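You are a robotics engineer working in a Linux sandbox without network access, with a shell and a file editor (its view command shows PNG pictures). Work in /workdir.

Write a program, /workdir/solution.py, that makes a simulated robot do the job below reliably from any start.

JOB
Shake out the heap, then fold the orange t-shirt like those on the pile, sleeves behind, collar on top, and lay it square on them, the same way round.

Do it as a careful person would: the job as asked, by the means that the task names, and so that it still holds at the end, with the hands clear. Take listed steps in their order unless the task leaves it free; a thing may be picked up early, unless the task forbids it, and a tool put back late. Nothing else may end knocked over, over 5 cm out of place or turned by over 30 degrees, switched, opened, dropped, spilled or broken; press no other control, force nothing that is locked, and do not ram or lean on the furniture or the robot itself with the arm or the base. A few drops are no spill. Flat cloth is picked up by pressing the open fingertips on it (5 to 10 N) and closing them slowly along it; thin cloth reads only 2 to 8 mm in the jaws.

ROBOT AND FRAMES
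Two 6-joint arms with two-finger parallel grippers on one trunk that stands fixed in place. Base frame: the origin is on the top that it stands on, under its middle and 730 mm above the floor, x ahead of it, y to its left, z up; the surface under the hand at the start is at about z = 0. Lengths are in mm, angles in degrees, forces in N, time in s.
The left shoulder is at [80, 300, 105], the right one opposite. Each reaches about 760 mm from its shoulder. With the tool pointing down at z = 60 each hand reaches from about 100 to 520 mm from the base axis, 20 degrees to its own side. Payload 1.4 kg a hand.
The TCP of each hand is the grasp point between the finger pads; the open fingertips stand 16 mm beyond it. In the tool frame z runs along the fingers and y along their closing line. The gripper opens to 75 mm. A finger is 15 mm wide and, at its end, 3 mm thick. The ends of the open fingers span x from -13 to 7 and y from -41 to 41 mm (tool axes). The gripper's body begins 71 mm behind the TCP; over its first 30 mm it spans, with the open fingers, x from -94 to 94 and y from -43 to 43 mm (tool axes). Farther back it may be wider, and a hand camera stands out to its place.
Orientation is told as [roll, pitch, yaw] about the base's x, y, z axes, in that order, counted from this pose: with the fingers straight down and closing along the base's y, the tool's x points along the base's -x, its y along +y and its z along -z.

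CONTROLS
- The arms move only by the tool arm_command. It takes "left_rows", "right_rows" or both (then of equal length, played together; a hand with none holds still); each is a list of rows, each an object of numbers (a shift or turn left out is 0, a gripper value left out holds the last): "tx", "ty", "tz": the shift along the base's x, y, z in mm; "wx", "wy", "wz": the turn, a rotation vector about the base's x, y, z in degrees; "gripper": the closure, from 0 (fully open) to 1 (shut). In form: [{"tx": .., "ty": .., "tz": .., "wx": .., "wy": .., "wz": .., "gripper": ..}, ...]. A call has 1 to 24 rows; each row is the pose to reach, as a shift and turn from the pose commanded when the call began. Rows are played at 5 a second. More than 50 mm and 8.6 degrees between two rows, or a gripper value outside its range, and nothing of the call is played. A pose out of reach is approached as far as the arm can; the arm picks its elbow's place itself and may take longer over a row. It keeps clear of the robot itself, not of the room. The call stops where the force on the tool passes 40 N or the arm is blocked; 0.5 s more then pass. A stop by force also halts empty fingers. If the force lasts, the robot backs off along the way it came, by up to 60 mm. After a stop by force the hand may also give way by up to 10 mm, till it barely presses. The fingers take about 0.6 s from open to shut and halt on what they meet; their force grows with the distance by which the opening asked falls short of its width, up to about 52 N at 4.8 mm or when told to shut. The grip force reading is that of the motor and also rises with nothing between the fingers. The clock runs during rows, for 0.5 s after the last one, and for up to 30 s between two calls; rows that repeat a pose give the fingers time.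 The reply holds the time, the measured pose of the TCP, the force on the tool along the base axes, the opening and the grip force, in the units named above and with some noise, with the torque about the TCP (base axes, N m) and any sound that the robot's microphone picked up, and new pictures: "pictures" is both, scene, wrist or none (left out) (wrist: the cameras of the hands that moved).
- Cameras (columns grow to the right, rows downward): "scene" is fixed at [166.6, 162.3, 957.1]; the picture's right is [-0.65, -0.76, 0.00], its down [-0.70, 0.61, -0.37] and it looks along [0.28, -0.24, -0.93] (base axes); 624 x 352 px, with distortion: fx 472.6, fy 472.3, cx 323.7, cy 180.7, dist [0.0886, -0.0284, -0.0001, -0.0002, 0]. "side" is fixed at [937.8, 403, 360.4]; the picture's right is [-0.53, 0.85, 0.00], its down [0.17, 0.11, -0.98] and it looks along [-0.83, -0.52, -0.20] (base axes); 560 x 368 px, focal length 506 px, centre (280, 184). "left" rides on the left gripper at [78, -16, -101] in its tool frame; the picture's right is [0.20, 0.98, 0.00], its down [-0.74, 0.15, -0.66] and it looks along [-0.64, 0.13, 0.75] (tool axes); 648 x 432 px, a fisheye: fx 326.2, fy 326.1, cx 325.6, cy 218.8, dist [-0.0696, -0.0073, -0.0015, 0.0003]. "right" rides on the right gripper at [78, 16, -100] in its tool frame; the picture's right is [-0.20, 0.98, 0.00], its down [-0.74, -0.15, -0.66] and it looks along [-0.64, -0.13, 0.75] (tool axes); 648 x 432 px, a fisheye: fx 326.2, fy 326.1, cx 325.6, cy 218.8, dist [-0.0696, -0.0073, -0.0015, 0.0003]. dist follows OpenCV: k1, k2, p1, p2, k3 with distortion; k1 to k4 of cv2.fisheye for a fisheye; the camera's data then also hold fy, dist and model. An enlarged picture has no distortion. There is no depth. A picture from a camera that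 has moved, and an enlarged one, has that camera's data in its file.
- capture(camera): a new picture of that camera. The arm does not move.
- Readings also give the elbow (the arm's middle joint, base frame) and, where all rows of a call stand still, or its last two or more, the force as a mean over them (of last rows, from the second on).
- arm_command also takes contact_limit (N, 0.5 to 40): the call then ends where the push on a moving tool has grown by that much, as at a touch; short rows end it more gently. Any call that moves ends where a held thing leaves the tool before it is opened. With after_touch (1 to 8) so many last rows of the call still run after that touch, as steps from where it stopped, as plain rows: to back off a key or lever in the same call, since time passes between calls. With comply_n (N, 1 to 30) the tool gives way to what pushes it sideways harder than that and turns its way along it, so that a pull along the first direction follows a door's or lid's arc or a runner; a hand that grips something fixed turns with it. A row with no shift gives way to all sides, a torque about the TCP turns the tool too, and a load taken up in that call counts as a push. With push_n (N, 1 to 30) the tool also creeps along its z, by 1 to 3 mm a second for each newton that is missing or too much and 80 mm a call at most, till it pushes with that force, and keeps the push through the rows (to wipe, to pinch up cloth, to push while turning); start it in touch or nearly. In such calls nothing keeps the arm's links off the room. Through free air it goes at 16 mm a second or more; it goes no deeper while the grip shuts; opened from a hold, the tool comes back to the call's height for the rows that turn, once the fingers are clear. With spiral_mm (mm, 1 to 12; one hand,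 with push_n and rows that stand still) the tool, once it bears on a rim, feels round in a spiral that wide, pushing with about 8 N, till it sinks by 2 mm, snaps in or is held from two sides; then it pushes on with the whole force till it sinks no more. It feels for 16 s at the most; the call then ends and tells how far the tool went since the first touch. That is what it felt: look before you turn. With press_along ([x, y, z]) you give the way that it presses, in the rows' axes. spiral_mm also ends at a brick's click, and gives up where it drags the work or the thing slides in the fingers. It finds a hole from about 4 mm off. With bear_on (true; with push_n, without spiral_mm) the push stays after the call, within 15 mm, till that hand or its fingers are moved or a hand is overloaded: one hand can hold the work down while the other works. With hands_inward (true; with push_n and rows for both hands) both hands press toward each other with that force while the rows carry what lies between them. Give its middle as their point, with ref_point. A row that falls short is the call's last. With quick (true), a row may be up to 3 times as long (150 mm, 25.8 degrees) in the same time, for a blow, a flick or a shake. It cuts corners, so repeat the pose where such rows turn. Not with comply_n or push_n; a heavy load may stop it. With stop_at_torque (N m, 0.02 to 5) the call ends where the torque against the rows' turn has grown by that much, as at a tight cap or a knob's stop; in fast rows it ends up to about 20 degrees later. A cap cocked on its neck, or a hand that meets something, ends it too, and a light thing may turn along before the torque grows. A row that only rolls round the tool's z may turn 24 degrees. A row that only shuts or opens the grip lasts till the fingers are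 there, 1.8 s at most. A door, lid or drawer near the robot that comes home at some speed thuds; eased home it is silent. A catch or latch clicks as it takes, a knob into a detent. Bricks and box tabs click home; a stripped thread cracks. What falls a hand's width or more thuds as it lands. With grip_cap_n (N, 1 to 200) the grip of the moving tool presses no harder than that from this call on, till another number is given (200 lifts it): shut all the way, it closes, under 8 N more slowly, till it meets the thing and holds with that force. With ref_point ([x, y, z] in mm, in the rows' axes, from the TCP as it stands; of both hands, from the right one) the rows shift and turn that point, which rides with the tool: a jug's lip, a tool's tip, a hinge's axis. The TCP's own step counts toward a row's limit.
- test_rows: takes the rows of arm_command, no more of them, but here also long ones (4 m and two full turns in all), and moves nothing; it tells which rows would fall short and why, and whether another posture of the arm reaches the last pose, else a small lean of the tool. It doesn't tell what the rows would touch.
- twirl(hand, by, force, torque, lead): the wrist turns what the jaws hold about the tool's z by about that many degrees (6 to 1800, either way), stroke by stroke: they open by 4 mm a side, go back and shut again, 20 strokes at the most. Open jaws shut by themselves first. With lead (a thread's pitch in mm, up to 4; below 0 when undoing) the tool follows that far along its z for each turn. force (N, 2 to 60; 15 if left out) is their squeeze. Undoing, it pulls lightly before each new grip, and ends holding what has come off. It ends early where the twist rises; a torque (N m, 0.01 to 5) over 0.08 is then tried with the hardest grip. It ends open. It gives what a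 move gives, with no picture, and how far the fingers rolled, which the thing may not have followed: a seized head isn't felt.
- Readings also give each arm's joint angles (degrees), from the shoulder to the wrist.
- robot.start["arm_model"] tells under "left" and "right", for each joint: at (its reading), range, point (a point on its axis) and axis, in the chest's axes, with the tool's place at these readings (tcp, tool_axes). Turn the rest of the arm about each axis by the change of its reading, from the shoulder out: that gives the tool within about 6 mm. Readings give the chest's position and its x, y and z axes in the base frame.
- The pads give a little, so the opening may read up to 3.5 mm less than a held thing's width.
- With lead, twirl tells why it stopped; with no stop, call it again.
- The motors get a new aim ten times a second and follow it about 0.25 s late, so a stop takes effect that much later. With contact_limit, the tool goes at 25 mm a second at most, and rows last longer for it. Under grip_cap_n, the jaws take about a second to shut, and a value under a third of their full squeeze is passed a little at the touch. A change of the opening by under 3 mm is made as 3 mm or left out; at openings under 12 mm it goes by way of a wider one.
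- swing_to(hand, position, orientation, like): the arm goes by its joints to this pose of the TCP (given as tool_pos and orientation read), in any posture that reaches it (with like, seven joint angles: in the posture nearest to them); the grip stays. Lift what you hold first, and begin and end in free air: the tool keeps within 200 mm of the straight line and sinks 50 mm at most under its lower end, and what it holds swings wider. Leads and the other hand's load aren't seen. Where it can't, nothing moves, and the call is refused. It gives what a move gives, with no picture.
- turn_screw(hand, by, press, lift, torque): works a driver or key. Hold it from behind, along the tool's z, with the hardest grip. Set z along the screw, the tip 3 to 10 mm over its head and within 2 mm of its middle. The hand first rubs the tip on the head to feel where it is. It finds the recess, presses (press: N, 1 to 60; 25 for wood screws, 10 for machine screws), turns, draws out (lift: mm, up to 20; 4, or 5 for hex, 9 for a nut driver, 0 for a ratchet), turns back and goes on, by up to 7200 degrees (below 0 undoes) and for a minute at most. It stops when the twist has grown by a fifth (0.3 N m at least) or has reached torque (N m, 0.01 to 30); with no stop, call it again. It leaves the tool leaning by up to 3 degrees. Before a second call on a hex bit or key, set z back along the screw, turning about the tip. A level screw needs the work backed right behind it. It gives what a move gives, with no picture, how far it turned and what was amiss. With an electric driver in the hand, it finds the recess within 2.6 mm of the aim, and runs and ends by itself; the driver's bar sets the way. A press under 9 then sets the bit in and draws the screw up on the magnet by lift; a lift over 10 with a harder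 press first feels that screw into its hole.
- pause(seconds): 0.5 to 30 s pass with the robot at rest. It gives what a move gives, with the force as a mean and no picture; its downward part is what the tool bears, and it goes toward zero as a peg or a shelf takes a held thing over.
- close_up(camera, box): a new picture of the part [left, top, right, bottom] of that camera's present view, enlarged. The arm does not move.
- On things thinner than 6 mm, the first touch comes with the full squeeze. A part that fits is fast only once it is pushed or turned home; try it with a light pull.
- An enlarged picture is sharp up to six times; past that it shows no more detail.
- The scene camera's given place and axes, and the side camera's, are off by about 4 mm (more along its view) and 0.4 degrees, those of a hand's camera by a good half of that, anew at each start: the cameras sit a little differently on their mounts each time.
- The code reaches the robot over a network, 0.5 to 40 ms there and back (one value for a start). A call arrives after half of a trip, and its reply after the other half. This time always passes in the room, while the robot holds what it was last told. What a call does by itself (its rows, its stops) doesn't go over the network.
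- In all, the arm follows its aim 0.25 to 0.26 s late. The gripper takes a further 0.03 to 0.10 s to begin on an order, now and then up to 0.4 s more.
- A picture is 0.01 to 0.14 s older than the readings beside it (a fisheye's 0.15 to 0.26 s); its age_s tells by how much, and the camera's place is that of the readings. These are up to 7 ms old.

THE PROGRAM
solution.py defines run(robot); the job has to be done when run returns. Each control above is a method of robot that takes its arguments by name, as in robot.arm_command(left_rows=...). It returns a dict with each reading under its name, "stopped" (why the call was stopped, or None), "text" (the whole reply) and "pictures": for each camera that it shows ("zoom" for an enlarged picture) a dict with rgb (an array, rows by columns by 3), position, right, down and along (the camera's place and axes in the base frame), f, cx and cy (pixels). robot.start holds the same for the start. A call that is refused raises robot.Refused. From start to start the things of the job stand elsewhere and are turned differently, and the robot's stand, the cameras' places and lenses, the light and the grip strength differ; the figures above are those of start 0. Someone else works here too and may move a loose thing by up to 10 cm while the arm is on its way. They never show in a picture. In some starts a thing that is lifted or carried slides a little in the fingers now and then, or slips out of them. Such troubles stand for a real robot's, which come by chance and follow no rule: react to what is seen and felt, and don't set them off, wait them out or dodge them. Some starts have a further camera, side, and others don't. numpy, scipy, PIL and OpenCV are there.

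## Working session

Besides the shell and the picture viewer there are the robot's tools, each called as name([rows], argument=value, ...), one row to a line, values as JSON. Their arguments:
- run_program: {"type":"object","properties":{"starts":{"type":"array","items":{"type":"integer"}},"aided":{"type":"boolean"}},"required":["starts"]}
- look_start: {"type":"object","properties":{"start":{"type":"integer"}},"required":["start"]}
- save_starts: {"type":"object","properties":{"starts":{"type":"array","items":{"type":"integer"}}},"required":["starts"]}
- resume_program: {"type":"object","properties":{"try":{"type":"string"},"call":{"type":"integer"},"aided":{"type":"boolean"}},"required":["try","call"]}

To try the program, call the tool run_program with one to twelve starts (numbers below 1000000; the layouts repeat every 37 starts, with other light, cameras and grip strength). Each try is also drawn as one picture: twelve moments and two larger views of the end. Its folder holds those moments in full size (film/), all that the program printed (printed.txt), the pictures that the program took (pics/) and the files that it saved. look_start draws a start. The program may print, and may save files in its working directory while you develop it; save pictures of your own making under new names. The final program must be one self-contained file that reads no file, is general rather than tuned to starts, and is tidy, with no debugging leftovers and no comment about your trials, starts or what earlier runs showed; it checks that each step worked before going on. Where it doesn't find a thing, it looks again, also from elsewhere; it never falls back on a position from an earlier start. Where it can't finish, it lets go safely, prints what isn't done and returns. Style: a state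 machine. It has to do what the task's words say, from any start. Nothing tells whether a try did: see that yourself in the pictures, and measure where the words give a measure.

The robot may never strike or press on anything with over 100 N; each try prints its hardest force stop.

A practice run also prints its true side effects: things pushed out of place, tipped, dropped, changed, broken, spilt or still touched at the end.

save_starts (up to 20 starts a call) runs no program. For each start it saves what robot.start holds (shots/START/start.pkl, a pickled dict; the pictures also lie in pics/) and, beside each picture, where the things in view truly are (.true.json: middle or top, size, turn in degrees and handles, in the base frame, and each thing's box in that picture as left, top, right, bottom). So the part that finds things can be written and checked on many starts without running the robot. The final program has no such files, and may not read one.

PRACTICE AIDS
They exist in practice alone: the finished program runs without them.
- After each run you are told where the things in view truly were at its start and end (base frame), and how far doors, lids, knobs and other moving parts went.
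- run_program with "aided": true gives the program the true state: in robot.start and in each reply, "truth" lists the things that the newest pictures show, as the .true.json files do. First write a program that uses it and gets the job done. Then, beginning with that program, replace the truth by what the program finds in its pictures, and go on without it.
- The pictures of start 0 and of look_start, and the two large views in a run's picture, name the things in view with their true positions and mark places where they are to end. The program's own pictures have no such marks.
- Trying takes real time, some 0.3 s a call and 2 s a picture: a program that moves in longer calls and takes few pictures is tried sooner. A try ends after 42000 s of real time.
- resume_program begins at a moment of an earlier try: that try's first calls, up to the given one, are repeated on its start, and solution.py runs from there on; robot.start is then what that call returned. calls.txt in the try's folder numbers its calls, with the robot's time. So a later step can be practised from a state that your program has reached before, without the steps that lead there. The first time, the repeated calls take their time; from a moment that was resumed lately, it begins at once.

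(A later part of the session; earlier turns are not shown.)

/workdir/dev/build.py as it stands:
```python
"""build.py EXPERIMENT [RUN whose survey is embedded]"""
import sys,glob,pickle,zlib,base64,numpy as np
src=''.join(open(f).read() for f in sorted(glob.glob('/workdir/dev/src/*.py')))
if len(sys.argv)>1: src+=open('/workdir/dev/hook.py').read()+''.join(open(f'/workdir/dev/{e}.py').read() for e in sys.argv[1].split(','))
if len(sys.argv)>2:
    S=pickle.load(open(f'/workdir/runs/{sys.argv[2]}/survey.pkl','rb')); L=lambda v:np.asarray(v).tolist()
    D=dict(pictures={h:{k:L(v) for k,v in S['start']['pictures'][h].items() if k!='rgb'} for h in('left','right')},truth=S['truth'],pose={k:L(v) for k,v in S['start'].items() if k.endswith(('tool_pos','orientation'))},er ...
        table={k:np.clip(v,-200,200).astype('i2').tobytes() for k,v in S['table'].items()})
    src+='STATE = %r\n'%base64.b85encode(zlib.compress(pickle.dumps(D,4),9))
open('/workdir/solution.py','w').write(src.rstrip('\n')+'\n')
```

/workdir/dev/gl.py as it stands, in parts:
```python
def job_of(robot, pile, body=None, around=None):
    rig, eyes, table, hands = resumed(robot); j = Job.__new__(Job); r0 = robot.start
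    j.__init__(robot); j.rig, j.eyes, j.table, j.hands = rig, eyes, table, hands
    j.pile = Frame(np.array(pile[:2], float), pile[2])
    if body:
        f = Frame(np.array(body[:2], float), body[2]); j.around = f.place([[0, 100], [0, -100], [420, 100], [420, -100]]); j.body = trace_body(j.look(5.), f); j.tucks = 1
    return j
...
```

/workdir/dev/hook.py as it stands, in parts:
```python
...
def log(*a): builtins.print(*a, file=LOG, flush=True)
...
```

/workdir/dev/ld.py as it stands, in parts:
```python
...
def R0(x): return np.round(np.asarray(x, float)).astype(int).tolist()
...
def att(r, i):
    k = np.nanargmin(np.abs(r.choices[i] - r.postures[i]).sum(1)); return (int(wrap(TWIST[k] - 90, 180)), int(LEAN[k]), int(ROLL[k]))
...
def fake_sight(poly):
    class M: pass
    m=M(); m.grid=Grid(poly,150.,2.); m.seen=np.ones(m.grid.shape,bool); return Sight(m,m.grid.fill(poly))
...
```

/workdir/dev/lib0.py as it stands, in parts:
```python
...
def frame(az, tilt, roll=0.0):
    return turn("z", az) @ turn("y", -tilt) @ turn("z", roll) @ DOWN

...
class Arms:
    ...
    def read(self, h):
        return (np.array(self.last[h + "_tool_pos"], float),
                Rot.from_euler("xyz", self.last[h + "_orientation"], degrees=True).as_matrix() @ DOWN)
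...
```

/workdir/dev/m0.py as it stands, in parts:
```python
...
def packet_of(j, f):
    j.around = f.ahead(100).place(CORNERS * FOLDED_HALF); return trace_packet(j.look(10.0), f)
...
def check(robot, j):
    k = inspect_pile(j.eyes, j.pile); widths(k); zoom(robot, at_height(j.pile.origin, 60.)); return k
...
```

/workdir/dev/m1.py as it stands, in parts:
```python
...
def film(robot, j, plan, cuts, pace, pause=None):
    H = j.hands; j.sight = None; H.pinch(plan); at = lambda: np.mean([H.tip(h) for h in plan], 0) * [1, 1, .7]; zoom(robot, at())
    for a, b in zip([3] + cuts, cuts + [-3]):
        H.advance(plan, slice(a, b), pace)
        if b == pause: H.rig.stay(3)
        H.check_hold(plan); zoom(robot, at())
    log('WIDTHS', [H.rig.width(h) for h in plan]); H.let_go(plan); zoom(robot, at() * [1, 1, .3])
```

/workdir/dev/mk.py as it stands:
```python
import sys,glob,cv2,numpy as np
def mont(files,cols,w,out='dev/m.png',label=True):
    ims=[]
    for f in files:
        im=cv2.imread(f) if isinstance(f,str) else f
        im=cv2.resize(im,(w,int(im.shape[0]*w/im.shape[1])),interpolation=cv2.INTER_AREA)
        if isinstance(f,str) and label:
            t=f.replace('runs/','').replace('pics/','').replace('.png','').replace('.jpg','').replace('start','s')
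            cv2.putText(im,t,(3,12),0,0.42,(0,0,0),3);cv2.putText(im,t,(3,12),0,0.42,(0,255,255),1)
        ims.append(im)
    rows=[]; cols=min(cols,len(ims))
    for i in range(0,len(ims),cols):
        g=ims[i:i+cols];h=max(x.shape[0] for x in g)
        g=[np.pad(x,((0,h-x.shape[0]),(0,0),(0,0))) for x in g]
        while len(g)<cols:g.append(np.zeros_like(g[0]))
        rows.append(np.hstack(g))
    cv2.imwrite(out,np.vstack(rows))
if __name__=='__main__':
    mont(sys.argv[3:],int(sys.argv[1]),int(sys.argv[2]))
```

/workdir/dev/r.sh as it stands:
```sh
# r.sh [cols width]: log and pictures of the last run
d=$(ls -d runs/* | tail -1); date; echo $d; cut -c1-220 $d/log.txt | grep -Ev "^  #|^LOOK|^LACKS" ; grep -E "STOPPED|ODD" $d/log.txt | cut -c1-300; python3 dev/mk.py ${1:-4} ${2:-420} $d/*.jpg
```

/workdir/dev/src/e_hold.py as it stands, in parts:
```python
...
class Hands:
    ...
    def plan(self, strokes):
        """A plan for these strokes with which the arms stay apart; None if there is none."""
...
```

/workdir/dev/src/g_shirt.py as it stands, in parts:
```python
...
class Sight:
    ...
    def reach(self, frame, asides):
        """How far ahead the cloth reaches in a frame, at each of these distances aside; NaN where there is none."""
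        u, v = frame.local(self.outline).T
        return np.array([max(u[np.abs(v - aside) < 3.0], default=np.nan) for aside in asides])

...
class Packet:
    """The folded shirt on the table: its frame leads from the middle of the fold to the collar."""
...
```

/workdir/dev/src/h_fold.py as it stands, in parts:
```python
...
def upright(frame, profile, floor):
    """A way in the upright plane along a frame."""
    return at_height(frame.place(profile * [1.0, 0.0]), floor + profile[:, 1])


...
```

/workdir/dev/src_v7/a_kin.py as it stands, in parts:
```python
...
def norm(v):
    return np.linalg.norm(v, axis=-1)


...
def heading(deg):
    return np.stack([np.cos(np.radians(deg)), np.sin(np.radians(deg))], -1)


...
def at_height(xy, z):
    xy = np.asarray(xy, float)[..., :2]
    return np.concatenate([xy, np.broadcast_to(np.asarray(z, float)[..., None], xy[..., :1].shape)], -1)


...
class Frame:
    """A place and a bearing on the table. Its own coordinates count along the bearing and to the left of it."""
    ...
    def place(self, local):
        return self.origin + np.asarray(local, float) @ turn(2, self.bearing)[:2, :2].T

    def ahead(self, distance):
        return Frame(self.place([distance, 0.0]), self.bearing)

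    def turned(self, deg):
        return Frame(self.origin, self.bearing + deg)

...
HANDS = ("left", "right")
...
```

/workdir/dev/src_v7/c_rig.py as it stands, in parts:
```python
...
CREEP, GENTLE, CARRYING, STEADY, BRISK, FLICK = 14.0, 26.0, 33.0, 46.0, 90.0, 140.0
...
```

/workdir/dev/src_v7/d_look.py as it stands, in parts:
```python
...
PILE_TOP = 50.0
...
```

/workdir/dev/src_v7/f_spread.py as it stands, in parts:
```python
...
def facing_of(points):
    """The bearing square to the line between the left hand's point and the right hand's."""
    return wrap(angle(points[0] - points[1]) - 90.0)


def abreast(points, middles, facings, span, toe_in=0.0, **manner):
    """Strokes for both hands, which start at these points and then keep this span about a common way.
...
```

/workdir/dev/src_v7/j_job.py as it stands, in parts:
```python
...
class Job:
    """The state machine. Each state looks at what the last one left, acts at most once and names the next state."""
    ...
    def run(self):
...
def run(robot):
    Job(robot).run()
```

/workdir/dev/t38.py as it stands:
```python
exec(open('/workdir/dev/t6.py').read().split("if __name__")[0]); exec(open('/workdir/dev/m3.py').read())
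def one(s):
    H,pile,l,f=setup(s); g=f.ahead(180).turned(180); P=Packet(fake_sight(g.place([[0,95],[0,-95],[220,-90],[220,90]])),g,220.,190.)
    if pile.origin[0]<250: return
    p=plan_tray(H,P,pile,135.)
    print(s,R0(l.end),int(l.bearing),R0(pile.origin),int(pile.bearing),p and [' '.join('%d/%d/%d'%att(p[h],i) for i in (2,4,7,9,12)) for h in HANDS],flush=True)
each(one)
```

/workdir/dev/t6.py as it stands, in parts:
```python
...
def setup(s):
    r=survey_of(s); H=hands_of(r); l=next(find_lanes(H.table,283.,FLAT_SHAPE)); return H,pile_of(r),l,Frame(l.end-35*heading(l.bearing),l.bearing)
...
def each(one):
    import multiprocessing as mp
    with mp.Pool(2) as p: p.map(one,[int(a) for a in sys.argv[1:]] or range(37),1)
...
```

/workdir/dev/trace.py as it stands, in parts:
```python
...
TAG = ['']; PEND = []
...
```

View /workdir/dev/m.png

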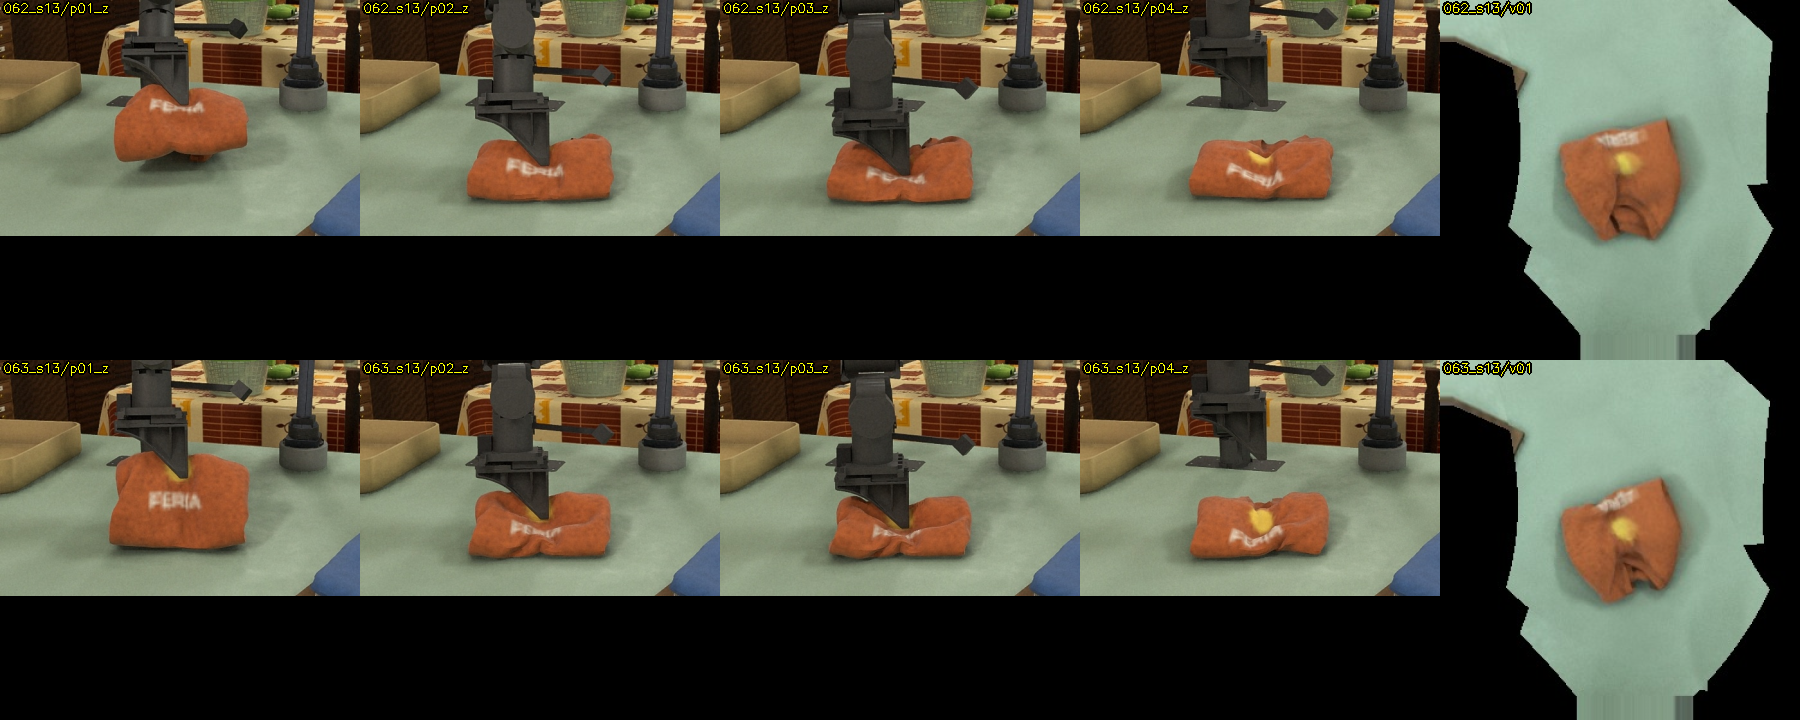

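```bash
cd /workdir && cat > dev/pk.py <<'E'
"""pk.py TAG COLS W RUNNOS: looks with that tag"""
import sys,glob,re,os
fs=[]
for no in sys.argv[4:]:
    for d in sorted(glob.glob(f'/workdir/runs/{no}*'),key=lambda d:int(re.search(r'start(\d+)',d)[1])):
        if not os.path.exists(d+'/log.txt'): continue
        fs+=[f'{d}/v{int(n):02d}.jpg' for n in re.findall(r'LOOK (\d+) \d+ #\d+ (?:%s)'%sys.argv[1],open(d+'/log.txt').read())]
os.system(f'cd /workdir; python3 dev/mk.py {sys.argv[2]} {sys.argv[3]} '+' '.join(fs))
E
python3 dev/pk.py stack 7 270 040 041 045 046; grep -H PACKET runs/04[0156]*/log.txt | cut -c6-90
```

```text
040_start1/log.txt:PACKET [162, -312] 19.1 [218, 191] fill 0.94
041_start1/log.txt:PACKET [167, -314] 19.6 [215, 188] fill 0.95
045_start10/log.txt:PACKET [396, -330] 216.5 [198, 203] fill 0.81
045_start13/log.txt:PACKET [361, -222] 216.8 [182, 206] fill 0.92
045_start15/log.txt:PACKET [344, -191] 186.2 [192, 197] fill 0.90
045_start18/log.txt:PACKET [322, -193] 181.0 [190, 204] fill 0.91
045_start2/log.txt:PACKET [329, -206] 201.3 [185, 198] fill 0.92
045_start25/log.txt:PACKET [345, 148] 155.4 [240, 223] fill 0.84
045_start6/log.txt:PACKET [367, -233] 207.1 [189, 196] fill 0.92
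045_start7/log.txt:PACKET [324, -225] 189.8 [195, 204] fill 0.82
045_start8/log.txt:PACKET [332, -253] 199.6 [228, 204] fill 0.88
046_start13/log.txt:PACKET [361, -204] 217.8 [174, 179] fill 0.68
```

View /workdir/dev/m.png

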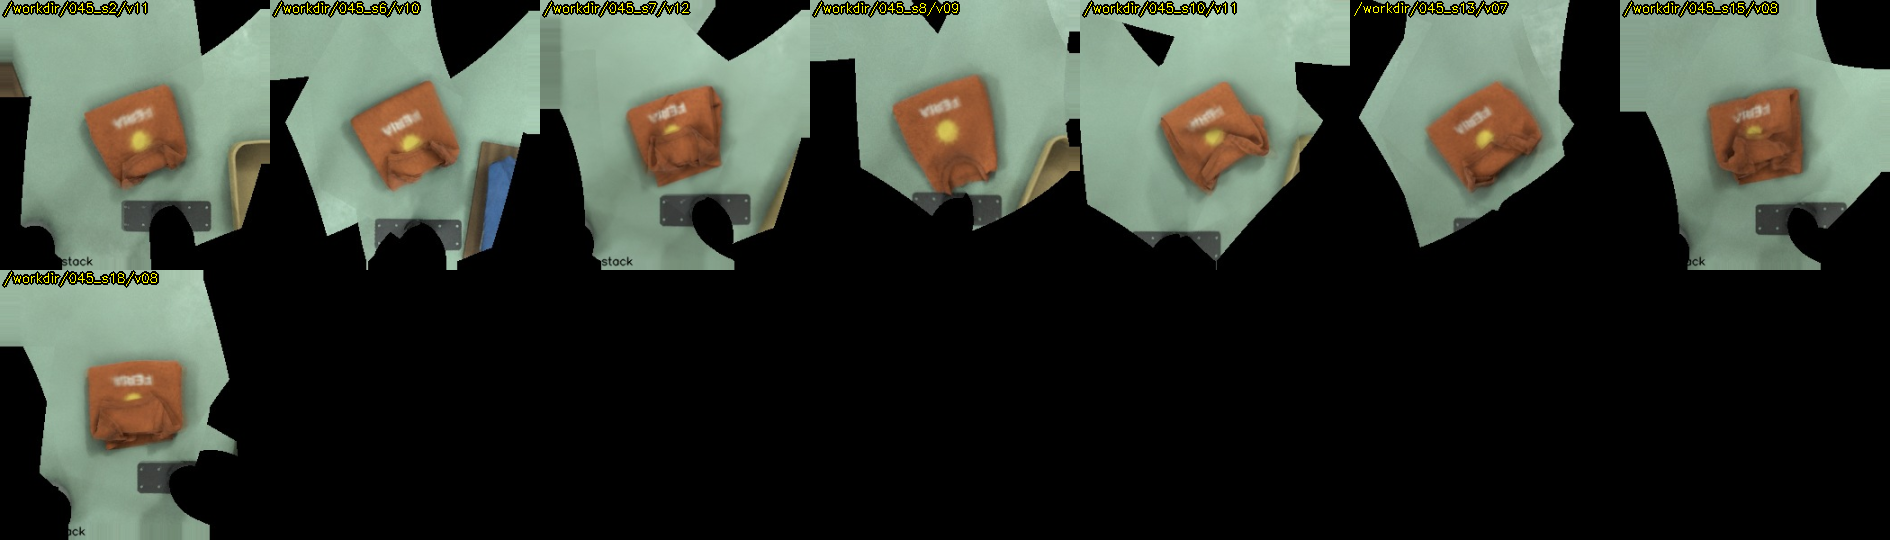

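```bash
cd /workdir && cat >> dev/m3.py <<'E'
def plan_tray(hands, packet, pile, hang, length, inset=26., opening=66., slant=6., press=8., wipe=30., low=12., banks=(-10, 40, 40, 5), back=85., high=175., **manner):
    sides = [packet.frame.ahead(hang).turned(deg) for deg in (-90.0, 90.0)]
    points = at_height([side.place([packet.sight.reach(side, [0.0])[0] - inset, 0.0]) for side in sides], 3.0)
    raised = upright(Frame(points.mean(0)[:2], facing_of(points)), np.array([[0, 3.], [10, 40], [30, 90], [50, 145]]), 0.)
    laid = upright(pile.ahead(length / 2 - hang + 8), np.array([[-back, high], [-.85 * back, high - 45], [-.45 * back, 92], [0, PILE_TOP + low]]), 0.)
    way = np.vstack([raised, np.linspace(at_height(raised[-1], high), laid[0], 5)[1:-1], laid]); n = np.arange(len(way))
    facings = np.interp(n, [3, 7], [facing_of(points), pile.bearing])
    for leeway in (5.0, 20.0, 35.):
        strokes = abreast(points, way, facings, norm(points[0] - points[1]), toe_in=90.0, slant=slant, leeway=leeway, opening=opening, press=press, strictness=30., **manner)
        for side, stroke in zip((1, -1), strokes.values()):
            stroke.wipe = at_height(-wipe * heading(stroke.across[-1]), 0.0); stroke.bank = side * np.interp(n, [0, 3, 7, 10], banks)
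        if plan := hands.plan(strokes): return plan
E
cat > dev/m2.py <<'E'

def main(robot):
    if robot.start['time_s'] < 1: return Job(robot).run()
    j = job_of(robot, (474, 202, -23)); p = packet_of(j, Frame(np.array([377., -199.]), 214.3))
    film(robot, j, plan_tray(j.hands, p, j.pile, 105., 205.), [7, 11, 13], CARRYING); check(robot, j)
E
python3 dev/build.py m0,m3,trace,gl,x1,m1,m2 045_start13; sed -i 's/plan_tray(H,P,pile,135.)/plan_tray(H,P,pile,110.,220.)/' dev/t38.py; python3 dev/t38.py | sort -n
```

```text
0 [240, -320] 24 [431, 169] 19 ['30/-30/0 30/-30/15 30/-10/15 30/10/0 30/20/0', '-15/-10/0 -15/-10/0 -15/-10/0 -15/-10/15 -15/-20/15']
1 [220, -290] 18 [438, 166] 9 ['30/20/0 30/20/0 30/10/0 30/0/0 30/0/0', '0/-20/0 0/-20/0 0/-20/0 0/-30/0 0/-30/0']
2 [210, -250] 12 [410, 173] 21 ['0/0/0 0/0/-15 0/0/-15 0/0/-15 0/0/-15', '0/0/0 0/0/0 0/-10/0 0/-30/0 0/-30/0']
3 [260, -320] 30 [471, 174] -23 ['30/-30/0 30/-40/15 60/-20/15 -90/-10/15 -90/-10/15', '0/-10/0 0/-10/0 0/-10/0 0/-10/15 0/-10/15']
5 [240, -280] 24 [483, 217] 11 ['0/0/0 0/0/-15 0/0/-15 0/0/-15 0/0/-15', '0/-30/0 0/-30/0 0/-30/0 0/-40/15 0/-40/15']
7 [190, -260] 12 [372, 154] 1 ['0/-10/0 0/-10/-15 0/-10/-15 0/-10/-15 0/-10/-15', '0/0/0 0/10/0 0/0/0 0/-10/0 0/-10/0']
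8 [210, -290] 18 [421, 155] 9 ['15/10/0 15/10/-15 15/10/-15 15/10/-15 15/10/-15', '0/-10/0 0/-10/0 0/-10/0 0/-20/0 0/-20/0']
9 [170, -20] -18 [343, 277] 1 ['0/-10/0 0/-10/0 0/-10/0 0/-10/0 0/-10/0', '0/-20/0 0/-20/0 0/-20/15 0/-20/15 0/-20/15']
10 [280, -390] 36 [520, 101] 4 None
11 [190, -260] 12 [400, 144] 0 ['0/0/0 0/0/-15 0/0/-15 0/0/-15 0/0/-15', '0/10/0 0/10/0 0/0/0 0/-10/0 0/-10/0']
12 [210, -230] 12 [388, 208] 29 ['0/0/0 0/0/0 0/0/-15 0/0/-15 0/0/-15', '0/0/0 0/0/0 0/-10/0 0/-30/0 0/-30/0']
13 [250, -280] 30 [473, 203] -22 ['0/0/0 0/0/-15 0/0/-15 0/-20/-15 0/-20/-15', '0/-20/0 0/-20/0 0/-20/0 0/-20/15 0/-20/15']
14 [220, -290] 18 [412, 163] 21 ['15/-30/0 15/-30/15 15/-10/0 15/10/-15 15/30/-15', '0/-20/0 0/-20/0 0/-20/15 0/-20/30 0/-20/30']
15 [190, -220] 12 [393, 203] 3 ['0/0/0 0/0/0 0/0/-15 0/0/-15 0/0/-15', '0/10/0 0/10/0 0/0/0 0/-10/15 0/-10/15']
16 [190, -230] 12 [345, 210] -8 ['0/0/0 0/0/0 0/0/-15 0/0/-15 0/0/-15', '0/10/0 0/10/0 0/10/0 0/10/15 0/10/15']
18 [180, -200] 12 [334, 204] 10 ['0/0/0 0/0/0 0/0/0 0/0/0 0/0/0', '0/10/0 0/10/0 0/0/15 0/-10/15 0/-10/15']
19 [250, -260] 30 [460, 240] -2 ['0/0/0 0/0/-15 0/0/-15 0/-10/-15 0/-10/-15', '0/-30/0 0/-30/0 0/-30/0 0/-30/15 0/-30/15']
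20 [200, -250] 12 [402, 173] 7 ['0/0/0 0/0/0 0/0/-15 0/0/-15 0/0/-15', '0/0/0 0/0/0 0/0/0 0/-20/0 0/-20/0']
21 [260, -310] 30 [442, 193] 8 ['15/-30/0 15/-30/15 45/-20/15 60/-10/15 60/-10/15', '0/-30/0 0/-30/0 0/-30/0 0/-30/0 0/-30/0']
22 [210, -320] 18 [405, 89] -29 ['30/20/0 30/20/0 30/0/-15 30/0/-15 30/0/-15', '0/-10/0 0/-10/0 0/-10/0 0/-10/15 0/-10/15']
23 [200, -260] 12 [387, 140] 10 ['0/0/0 0/0/-15 0/0/-15 0/0/-15 0/0/-15', '0/0/0 0/0/0 0/0/0 0/-20/0 0/-20/0']
24 [230, -270] 24 [461, 231] 13 ['0/10/0 0/10/-15 0/0/-15 0/0/-15 0/0/-15', '0/-20/0 0/-20/0 0/-20/0 0/-40/15 0/-40/15']
26 [200, -260] 18 [388, 196] 7 ['0/0/0 0/0/-15 0/0/-15 0/0/-15 0/0/-15', '0/0/0 0/0/0 0/0/0 0/-10/15 0/-10/15']
27 [220, -250] 24 [391, 245] -13 ['0/-10/0 0/-10/-15 0/-10/-15 0/-10/-15 0/-10/-15', '0/-10/0 0/-10/0 0/-10/0 0/-10/15 0/-10/15']
28 [200, -250] 18 [370, 227] -11 ['0/0/0 0/0/-15 0/0/-15 0/-10/-15 0/-10/-15', '0/10/0 0/10/0 0/10/0 0/10/15 0/10/15']
29 [220, -220] 24 [454, 267] -5 ['0/-10/0 0/-10/-15 0/-10/-15 0/-10/-15 0/-10/-15', '0/-10/0 0/-10/0 0/-10/0 0/-30/15 0/-30/15']
31 [230, -240] 24 [430, 248] 2 ['0/-10/0 0/-10/-15 0/-10/-15 0/-10/-15 0/-10/-15', '0/-10/0 0/-10/0 0/-20/0 0/-40/0 0/-40/0']
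33 [270, -330] 30 [515, 145] -11 ['30/-30/0 30/-40/15 45/-20/15 75/-10/15 75/-10/15', '0/-20/0 0/-20/0 0/-20/0 0/-20/15 0/-20/15']
34 [230, -290] 30 [476, 175] -12 ['0/10/0 0/10/-15 0/0/-30 0/-20/-30 0/-20/-30', '0/-10/0 0/-10/0 0/-10/0 0/-10/15 0/-10/15']
35 [190, -250] 12 [326, 158] 25 ['0/-10/0 0/-10/-15 0/-10/-15 0/-10/-15 0/-10/-15', '0/10/0 0/10/0 0/0/0 0/-10/0 0/-10/0']
36 [260, -300] 30 [456, 201] 3 ['30/-30/0 30/-30/15 45/-20/15 60/0/15 60/10/15', '0/-10/0 0/-10/0 0/-10/0 0/-10/30 0/-10/30']
```

resume_program(try="054_start13", call=201, aided=true)

```text
start 13: the program ran to its end; ended at 345 s after 36 calls; force stops 0; side effects: none; picture: runs/064_start13/film.png
truly, at the start (base frame, mm): orange t-shirt middle [435.0, -253.0, 31.0], its own corners (two of the hem, then the upper outer ends) [[502.0, -254.0, 2.0], [447.0, -255.0, 2.0], [406.0, -156.0, 1.0], [487.0, -331.0, 1.0]], the middle of its top edge [333.0, -238.0, 2.0], 21% lying open; folded blue t-shirt middle [473.0, 203.0, 39.0], turned 66.0 degrees; folded white t-shirt middle [479.0, 206.0, 18.0], turned 63.0 degrees; linen board middle [476.0, 207.0, 4.0], turned 65.0 degrees; small wash basket middle [151.0, -614.0, 33.0], turned 93.0 degrees
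truly, at the end (base frame, mm): orange t-shirt middle [491.0, 206.0, 65.0], its own corners (two of the hem, then the upper outer ends) [[390.0, 216.0, 65.0], [443.0, 261.0, 54.0], [479.0, 290.0, 64.0], [519.0, 192.0, 64.0]], the middle of its top edge [384.0, 226.0, 57.0], 26% lying open; folded blue t-shirt middle [473.0, 203.0, 39.0], turned 66.0 degrees; folded white t-shirt middle [479.0, 206.0, 18.0], turned 63.0 degrees; linen board middle [476.0, 207.0, 4.0], turned 65.0 degrees; small wash basket middle [151.0, -614.0, 33.0], turned 93.0 degrees
```

```bash
cd /workdir && sh dev/r.sh 5 340
```

```text
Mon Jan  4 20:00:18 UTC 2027
runs/064_start13
PACKET [381, -203] 213.5 [196, 196] fill 0.85
PINCH [('l', (0, 20, 0), (0, -20, -15), 24.1), ('r', (0, -20, 0), (0, -20, 15), 5.6)]
WIDTHS [10.4, 5.9]
OVERHANG far,left,near,right [-4, 15, -7, 2] b [3, 4, 12, 3] skew 3 fill 0.82 collar -19 5.3 flaw 0.88 True 92.0
NOTE sides [108, 106, 105, 91, 77] [79, 87, 93, 93, 83]
```

View /workdir/dev/m.png

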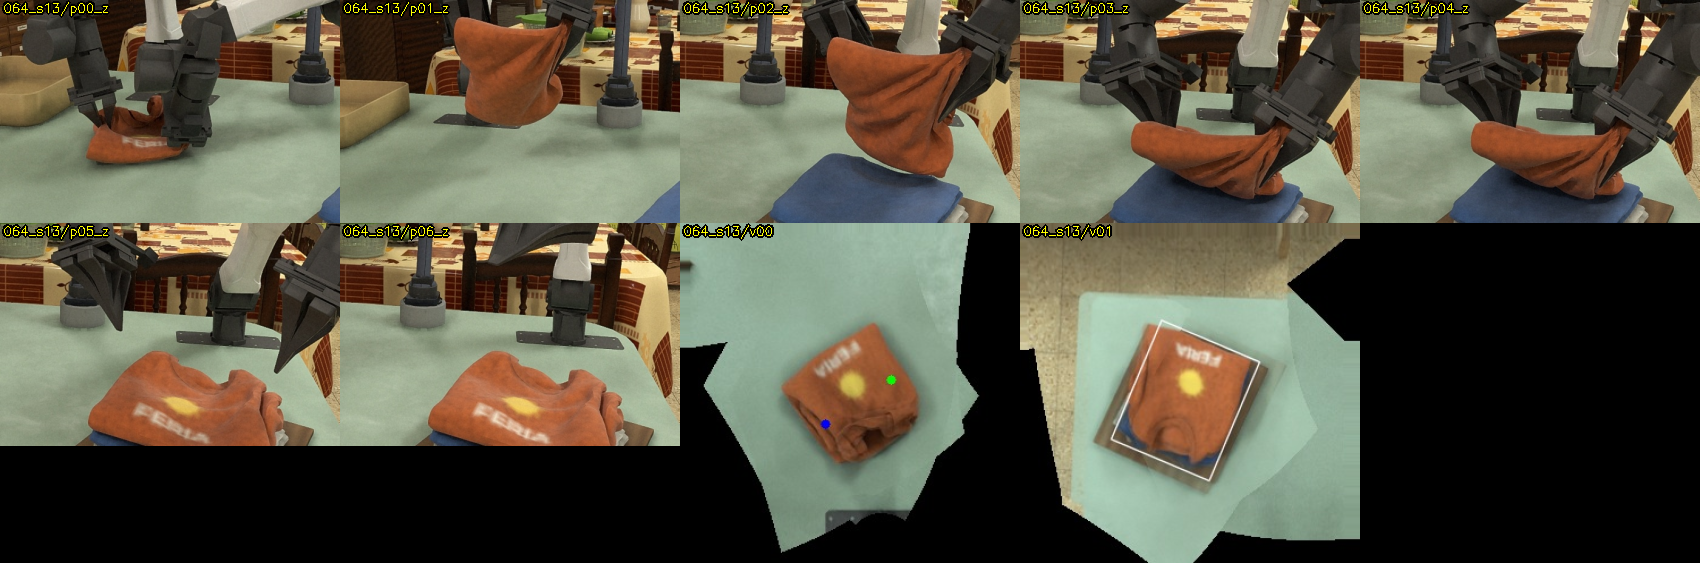

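```bash
cd /workdir && sed -i 's/for leeway in (5.0, 20.0, 35.):/for leeway in (5.0,):/' dev/m3.py && cat > dev/t38.py <<'E'
exec(open('/workdir/dev/t6.py').read().split("if __name__")[0]); exec(open('/workdir/dev/m3.py').read())
def one(s):
    H,pile,l,f=setup(s); g=f.ahead(180).turned(180); P=Packet(fake_sight(g.place([[0,95],[0,-95],[220,-90],[220,90]])),g,220.,190.)
    if pile.origin[0]<250: return
    for slant in (6,14,22,30):
        p=plan_tray(H,P,pile,110.,220.,slant=slant)
        print(s,slant,R0(l.end),int(l.bearing),R0(pile.origin),int(pile.bearing),p and [' '.join('%d/%d/%d'%att(p[h],i) for i in (2,4,7,9,12)) for h in HANDS],flush=True)
each(one)
E
python3 dev/t38.py 0 1 3 10 13 14 21 22 33 36 11| sort -n -s; cat > dev/m2.py <<'E'

def main(robot):
    if robot.start['time_s'] < 1: return Job(robot).run()
    j = job_of(robot, (474, 202, -23)); p = packet_of(j, Frame(np.array([345., -209.]), 213.2))
    film(robot, j, plan_tray(j.hands, p, j.pile, 120., 237., slant=22.), [7, 11, 13], CARRYING); check(robot, j)
E
python3 dev/build.py m0,m3,trace,gl,x1,m1,m2 045_start13
```

```text
0 6 [240, -320] 24 [431, 169] 19 None
0 14 [240, -320] 24 [431, 169] 19 ['0/0/0 0/0/-15 0/0/-15 0/0/-15 0/0/-15', '0/-30/0 0/-30/0 0/-30/0 0/-30/0 0/-30/0']
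0 22 [240, -320] 24 [431, 169] 19 ['0/0/0 0/0/-15 0/0/-15 0/0/-15 0/0/-15', '0/-30/0 0/-30/0 0/-30/0 0/-30/0 0/-30/0']
0 30 [240, -320] 24 [431, 169] 19 ['0/0/0 0/0/0 0/10/0 0/10/0 0/10/0', '0/-30/0 0/-30/0 0/-30/0 0/-30/0 0/-30/0']
1 6 [220, -290] 18 [438, 166] 9 None
1 14 [220, -290] 18 [438, 166] 9 ['0/0/0 0/0/-15 0/0/-15 0/0/-15 0/0/-15', '0/-20/0 0/-20/0 0/-20/0 0/-20/0 0/-20/0']
1 22 [220, -290] 18 [438, 166] 9 ['0/0/0 0/0/0 0/0/0 0/0/0 0/0/0', '0/-20/0 0/-20/0 0/-20/0 0/-20/0 0/-20/0']
1 30 [220, -290] 18 [438, 166] 9 ['0/0/0 0/0/0 0/0/0 0/0/0 0/0/0', '0/-20/0 0/-20/0 0/-20/0 0/-20/0 0/-20/0']
3 6 [260, -320] 30 [471, 174] -23 None
3 14 [260, -320] 30 [471, 174] -23 None
3 22 [260, -320] 30 [471, 174] -23 ['0/0/0 0/0/-15 0/-10/-15 0/-30/-15 0/-30/-15', '0/-20/0 0/-20/0 0/-20/0 0/-20/0 0/-20/0']
3 30 [260, -320] 30 [471, 174] -23 ['0/0/0 0/10/0 0/0/0 0/-20/0 0/-20/0', '0/-20/0 0/-20/0 0/-20/0 0/-20/0 0/-20/0']
10 6 [280, -390] 36 [520, 101] 4 None
10 14 [280, -390] 36 [520, 101] 4 None
10 22 [280, -390] 36 [520, 101] 4 None
10 30 [280, -390] 36 [520, 101] 4 ['0/0/0 0/20/-15 0/0/-15 0/0/-15 0/0/-15', '0/-30/-15 0/-30/-15 0/-30/-15 0/-30/-15 0/-30/-15']
11 6 [190, -260] 12 [400, 144] 0 ['0/0/0 0/0/-15 0/0/-15 0/0/-15 0/0/-15', '0/10/0 0/10/0 0/0/0 0/-10/0 0/-10/0']
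11 14 [190, -260] 12 [400, 144] 0 ['0/0/0 0/0/0 0/0/0 0/0/0 0/0/0', '0/0/0 0/10/0 0/0/0 0/-10/0 0/-10/0']
11 22 [190, -260] 12 [400, 144] 0 ['0/0/0 0/0/0 0/0/0 0/0/0 0/0/0', '0/0/0 0/0/0 0/0/0 0/0/0 0/0/0']
11 30 [190, -260] 12 [400, 144] 0 ['0/0/0 0/0/0 0/0/0 0/0/0 0/0/0', '0/-10/0 0/0/0 0/0/0 0/0/0 0/0/0']
13 6 [250, -280] 30 [473, 203] -22 ['0/0/0 0/0/-15 0/0/-15 0/-20/-15 0/-20/-15', '0/-20/0 0/-20/0 0/-20/0 0/-20/15 0/-20/15']
13 14 [250, -280] 30 [473, 203] -22 ['0/0/0 0/0/-15 0/-10/-15 0/-30/-15 0/-30/-15', '0/-10/0 0/-10/0 0/-10/0 0/-10/15 0/-10/15']
13 22 [250, -280] 30 [473, 203] -22 ['0/10/0 0/10/0 0/0/0 0/-20/0 0/-20/0', '0/-20/0 0/-20/0 0/-20/0 0/-20/15 0/-20/15']
13 30 [250, -280] 30 [473, 203] -22 ['0/0/0 0/0/0 0/-10/0 0/-30/0 0/-30/0', '0/-20/0 0/-20/0 0/-20/0 0/-20/0 0/-20/0']
14 6 [220, -290] 18 [412, 163] 21 None
14 14 [220, -290] 18 [412, 163] 21 ['0/0/0 0/0/-15 0/0/-15 0/0/-15 0/0/-15', '0/-30/0 0/-30/0 0/-30/0 0/-30/0 0/-30/0']
14 22 [220, -290] 18 [412, 163] 21 ['0/10/0 0/10/0 0/10/0 0/10/0 0/10/0', '0/-20/0 0/-20/0 0/-20/0 0/-20/0 0/-20/0']
14 30 [220, -290] 18 [412, 163] 21 ['0/0/0 0/0/0 0/0/0 0/0/0 0/0/0', '0/-20/0 0/-20/0 0/-20/0 0/-20/0 0/-20/0']
21 6 [260, -310] 30 [442, 193] 8 None
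21 14 [260, -310] 30 [442, 193] 8 ['0/10/0 0/10/-15 0/0/-15 0/0/-15 0/0/-15', '0/-30/0 0/-30/0 0/-30/0 0/-30/0 0/-30/0']
21 22 [260, -310] 30 [442, 193] 8 ['0/0/0 0/0/-15 0/0/-15 0/0/-15 0/0/-15', '0/-20/0 0/-20/0 0/-20/0 0/-20/0 0/-20/0']
21 30 [260, -310] 30 [442, 193] 8 ['0/0/0 0/0/0 0/0/0 0/0/0 0/0/0', '0/-30/0 0/-30/0 0/-30/0 0/-30/0 0/-30/0']
22 6 [210, -320] 18 [405, 89] -29 None
22 14 [210, -320] 18 [405, 89] -29 ['0/0/0 0/0/-15 0/0/-15 0/-10/-15 0/-10/-15', '0/-20/0 0/-20/0 0/-20/0 0/-20/15 0/-20/15']
22 22 [210, -320] 18 [405, 89] -29 ['0/0/0 0/0/-15 0/0/-15 0/-20/-15 0/-20/-15', '0/-20/0 0/-20/0 0/-10/0 0/-10/0 0/-10/0']
22 30 [210, -320] 18 [405, 89] -29 ['0/0/0 0/0/0 0/0/0 0/-10/0 0/-10/0', '0/-30/0 0/-30/0 0/-10/0 0/-10/0 0/-10/0']
33 6 [270, -330] 30 [515, 145] -11 None
33 14 [270, -330] 30 [515, 145] -11 None
33 22 [270, -330] 30 [515, 145] -11 ['0/0/0 0/0/-15 0/0/-15 0/-20/-15 0/-20/-15', '0/-30/0 0/-30/0 0/-30/0 0/-30/0 0/-30/0']
33 30 [270, -330] 30 [515, 145] -11 ['0/-10/0 0/-10/-15 0/-10/-15 0/-20/-15 0/-20/-15', '0/-30/-15 0/-30/-15 0/-30/-15 0/-30/-15 0/-30/-15']
36 6 [260, -300] 30 [456, 201] 3 None
36 14 [260, -300] 30 [456, 201] 3 ['0/10/0 0/10/-15 0/0/-15 0/-10/-15 0/-10/-15', '0/-30/0 0/-30/0 0/-30/0 0/-30/0 0/-30/0']
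36 22 [260, -300] 30 [456, 201] 3 ['0/0/0 0/0/-15 0/0/-15 0/-10/-15 0/-10/-15', '0/-20/0 0/-20/0 0/-20/0 0/-20/0 0/-20/0']
36 30 [260, -300] 30 [456, 201] 3 ['0/0/0 0/0/0 0/0/0 0/-10/0 0/-10/0', '0/-20/0 0/-20/0 0/-20/0 0/-20/0 0/-20/0']
```

resume_program(try="047_start13", call=191, aided=true)

```text
start 13: the program ran to its end; ended at 335 s after 37 calls; force stops 0; side effects: none; picture: runs/065_start13/film.png
truly, at the start (base frame, mm): orange t-shirt middle [435.0, -253.0, 31.0], its own corners (two of the hem, then the upper outer ends) [[502.0, -254.0, 2.0], [447.0, -255.0, 2.0], [406.0, -156.0, 1.0], [487.0, -331.0, 1.0]], the middle of its top edge [333.0, -238.0, 2.0], 21% lying open; folded blue t-shirt middle [473.0, 203.0, 39.0], turned 66.0 degrees; folded white t-shirt middle [479.0, 206.0, 18.0], turned 63.0 degrees; linen board middle [476.0, 207.0, 4.0], turned 65.0 degrees; small wash basket middle [151.0, -614.0, 33.0], turned 93.0 degrees
truly, at the end (base frame, mm): orange t-shirt middle [496.0, 195.0, 66.0], its own corners (two of the hem, then the upper outer ends) [[434.0, 196.0, 53.0], [474.0, 231.0, 55.0], [477.0, 181.0, 63.0], [514.0, 181.0, 75.0]], the middle of its top edge [371.0, 233.0, 58.0], 29% lying open; folded blue t-shirt middle [473.0, 203.0, 39.0], turned 66.0 degrees; folded white t-shirt middle [479.0, 206.0, 18.0], turned 63.0 degrees; linen board middle [476.0, 207.0, 4.0], turned 65.0 degrees; small wash basket middle [151.0, -614.0, 33.0], turned 93.0 degrees
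```

```bash
cd /workdir && sh dev/r.sh 5 340
```

```text
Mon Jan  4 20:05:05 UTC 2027
runs/065_start13
PACKET [348, -213] 212.3 [238, 201] fill 0.90
PINCH [('l', (0, 10, 0), (0, -20, 0), 10.4), ('r', (0, -20, 0), (0, -20, 15), 5.8)]
WIDTHS [6.5, 7.2]
OVERHANG far,left,near,right [6, 17, 5, 8] b [5, 13, 7, 2] skew 3 fill 0.80 collar -5 3.9 flaw 1.02 True 91.0
NOTE sides [111, 103, 87, 79, 74] [81, 97, 102, 101, 93]
```

View /workdir/dev/m.png

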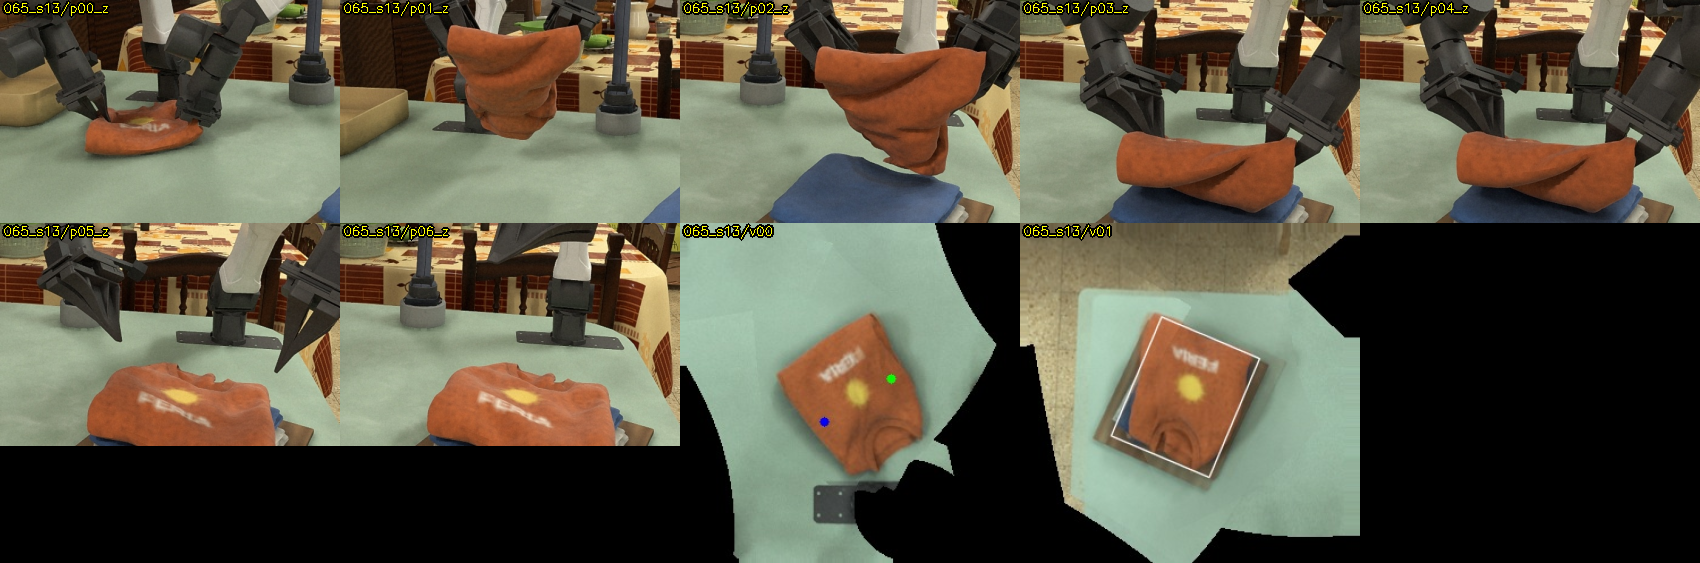

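```bash
cd /workdir && grep -n "HALF_STRIP" dev/src_v6/*.py | cut -c1-220; sed -n '/^def plan_tuck/,/^def plan_double/p' dev/src_v6/h_fold.py; python3 - <<'E'
import glob,re,numpy as np
for d in sorted(glob.glob('/workdir/runs/045*')+glob.glob('/workdir/runs/037*')):
    t=open(d+'/log.txt').read().split('\n'); b=None
    for l in t:
        if l.startswith('BODY'): b=l
        if l.startswith('PACKET'):
            n=list(map(float,re.findall(r'-?\d+\.?\d*',b))); m=list(map(float,re.findall(r'-?\d+\.?\d*',l)))
            print(d[14:],b[5:],'|',m[3:],'lower %.0f'%np.hypot(m[0]-n[0],m[1]-n[1])); break
E
```

```text
dev/src_v6/g_shirt.py:22:LENGTH, HALF_WIDTH, HALF_STRIP, ARMPIT = 405.0, 152.0, 80.0, 225.0
dev/src_v6/g_shirt.py:142:        even = np.abs(left + right - 2.0 * HALF_STRIP - 8.0).max() < 30.0 and np.abs(left - right)[-6:].mean() < 28.0
dev/src_v6/g_shirt.py:155:        excess = edges - np.where(edges > (HALF_WIDTH + HALF_STRIP) / 2, HALF_WIDTH, HALF_STRIP)
dev/src_v6/h_fold.py:13:        if side * tip[1] > HALF_STRIP + 32.0:
dev/src_v6/h_fold.py:21:    inward, line, strokes = -side * heading(body.frame.bearing + 90.0), HALF_STRIP + 4.0 * is_sleeve, []
def plan_tuck(hands, body, tip):
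    """A plan to turn a point of the edge over the fold line, which leaves the shoulders wider than the hem."""
    side, is_sleeve = np.sign(tip[1]), tip[0] > ARMPIT
    inward, line, strokes = -side * heading(body.frame.bearing + 90.0), HALF_STRIP + 4.0 * is_sleeve, []
    for inset in np.arange(10.0, 60.0, 8.0) + 4.0 * min(hands.misses, 2):
        start, radius = body.frame.place(tip) + inset * inward, abs(tip[1]) - inset - line
        end = body.frame.place([tip[0] + 14.0 * is_sleeve, side * (line - radius + 2.0)])
        if hands.table.grid.sample(hands.table.room, start - 20.0 * inward) > -4.0:
            stroke = Stroke(arc(at_height(start, 2.0), at_height(end, 15.0), max(0.8 * radius, 15.0)), angle(inward),
                            opening=40.0, wipe=at_height(20.0 * inward, 0.0))
            strokes += [replace(stroke, leeway=30.0, slant=np.linspace(15.0 * (not hands.misses), -25.0, 9)), stroke]
    return hands.plan_either(*strokes[:4])


def rear_points(sight, frame, span, inset):
    """Places for both hands, square to a frame, this far inside the cloth's rear edge."""
    rear = -sight.reach(frame.turned(180.0), [-span / 2, span / 2])
    return at_height(frame.place(np.c_[np.minimum(rear.max(), rear + 8.0) + inset, [span / 2, -span / 2]]), 3.0)


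def plan_double(hands, body, insets=(3.0, 15.0, 27.0)):
037_start1 [182, -314] 20 len 413 k 1.5 [79, 83, 89, 95, 95, 89, 92] [80, 84, 88, 88, 80, 83, 85] | [214.0, 187.0, 0.91] lower 205
037_start10 [226, -401] 23 len 406 k 2.4 [76, 79, 77, 79, 82, 82, 82] [77, 80, 80, 80, 79, 85, 93] | [212.0, 179.0, 0.91] lower 198
037_start17 [191, -203] 16 len 403 k 2.0 [71, 74, 76, 77, 76, 88, 96] [72, 68, 72, 87, 92, 91, 90] | [213.0, 187.0, 0.9] lower 197
037_start2 [176, -274] 8 len 399 k 1.5 [79, 82, 82, 82, 81, 82, 83] [79, 82, 81, 81, 76, 78, 81] | [210.0, 171.0, 0.92] lower 195
037_start22 [176, -335] 17 len 392 k 2.2 [78, 79, 80, 78, 81, 87, 93] [79, 81, 88, 90, 89, 81, 87] | [198.0, 181.0, 0.91] lower 202
037_start23 [161, -311] 15 len 409 k 1.6 [77, 79, 82, 83, 80, 82, 90] [77, 80, 87, 88, 86, 86, 86] | [208.0, 177.0, 0.91] lower 210
037_start3 [220, -330] 21 len 398 k 1.9 [79, 85, 86, 87, 87, 87, 92] [81, 84, 85, 85, 98, 103, 96] | [219.0, 201.0, 0.85] lower 188
037_start30 [160, 208] -31 len 403 k 2.4 [83, 87, 91, 92, 92, 95, 93] [81, 90, 97, 98, 98, 100, 94] | [200.0, 195.0, 0.92] lower 211
037_start5 [201, -306] 24 len 411 k 2.8 [77, 85, 91, 94, 92, 89, 87] [76, 83, 92, 96, 98, 100, 100] | [195.0, 192.0, 0.92] lower 216
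037_start8 [181, -285] 4 len 380 k 2.5 [82, 82, 81, 78, 75, 87, 89] [81, 84, 88, 91, 90, 88, 95] | [206.0, 183.0, 0.93] lower 174
037_start9 [127, 2] -24 len 410 k 3.8 [76, 81, 85, 85, 86, 77, 79] [76, 75, 80, 85, 88, 88, 86] | [205.0, 174.0, 0.92] lower 209
045_start10 [255, -416] 35 len 393 k 2.7 [81, 77, 74, 87, 88, 85, 85] [81, 83, 84, 83, 91, 92, 94] | [198.0, 203.0, 0.81] lower 165
045_start13 [222, -304] 33 len 390 k 3.3 [78, 82, 85, 89, 90, 96, 88] [79, 82, 89, 92, 96, 96, 95] | [182.0, 206.0, 0.92] lower 161
045_start15 [149, -231] 10 len 418 k 3.4 [78, 87, 93, 97, 101, 101, 94] [76, 83, 94, 101, 97, 92, 81] | [192.0, 197.0, 0.9] lower 199
045_start18 [137, -204] 7 len 405 k 2.6 [74, 82, 91, 97, 100, 103, 103] [71, 85, 89, 93, 89, 82, 77] | [190.0, 204.0, 0.91] lower 185
045_start2 [168, -266] 20 len 410 k 3.4 [75, 86, 95, 96, 96, 92, 84] [76, 84, 89, 95, 96, 92, 81] | [185.0, 198.0, 0.92] lower 172
045_start25 [183, 249] -32 len 415 k 4.8 [78, 89, 98, 104, 99, 91, 81] [77, 88, 96, 99, 96, 92, 102] | [240.0, 223.0, 0.84] lower 191
045_start6 [214, -301] 26 len 410 k 3.1 [80, 82, 88, 91, 89, 90, 82] [78, 85, 89, 97, 96, 93, 90] | [189.0, 196.0, 0.92] lower 167
045_start7 [140, -267] 14 len 413 k 5.5 [74, 81, 88, 95, 96, 89, 81] [74, 85, 100, 91, 86, 80, 72] | [195.0, 204.0, 0.82] lower 189
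045_start8 [164, -308] 18 len 417 k 3.0 [74, 82, 89, 93, 91, 88, 82] [72, 85, 93, 97, 96, 92, 85] | [228.0, 204.0, 0.88] lower 177
```

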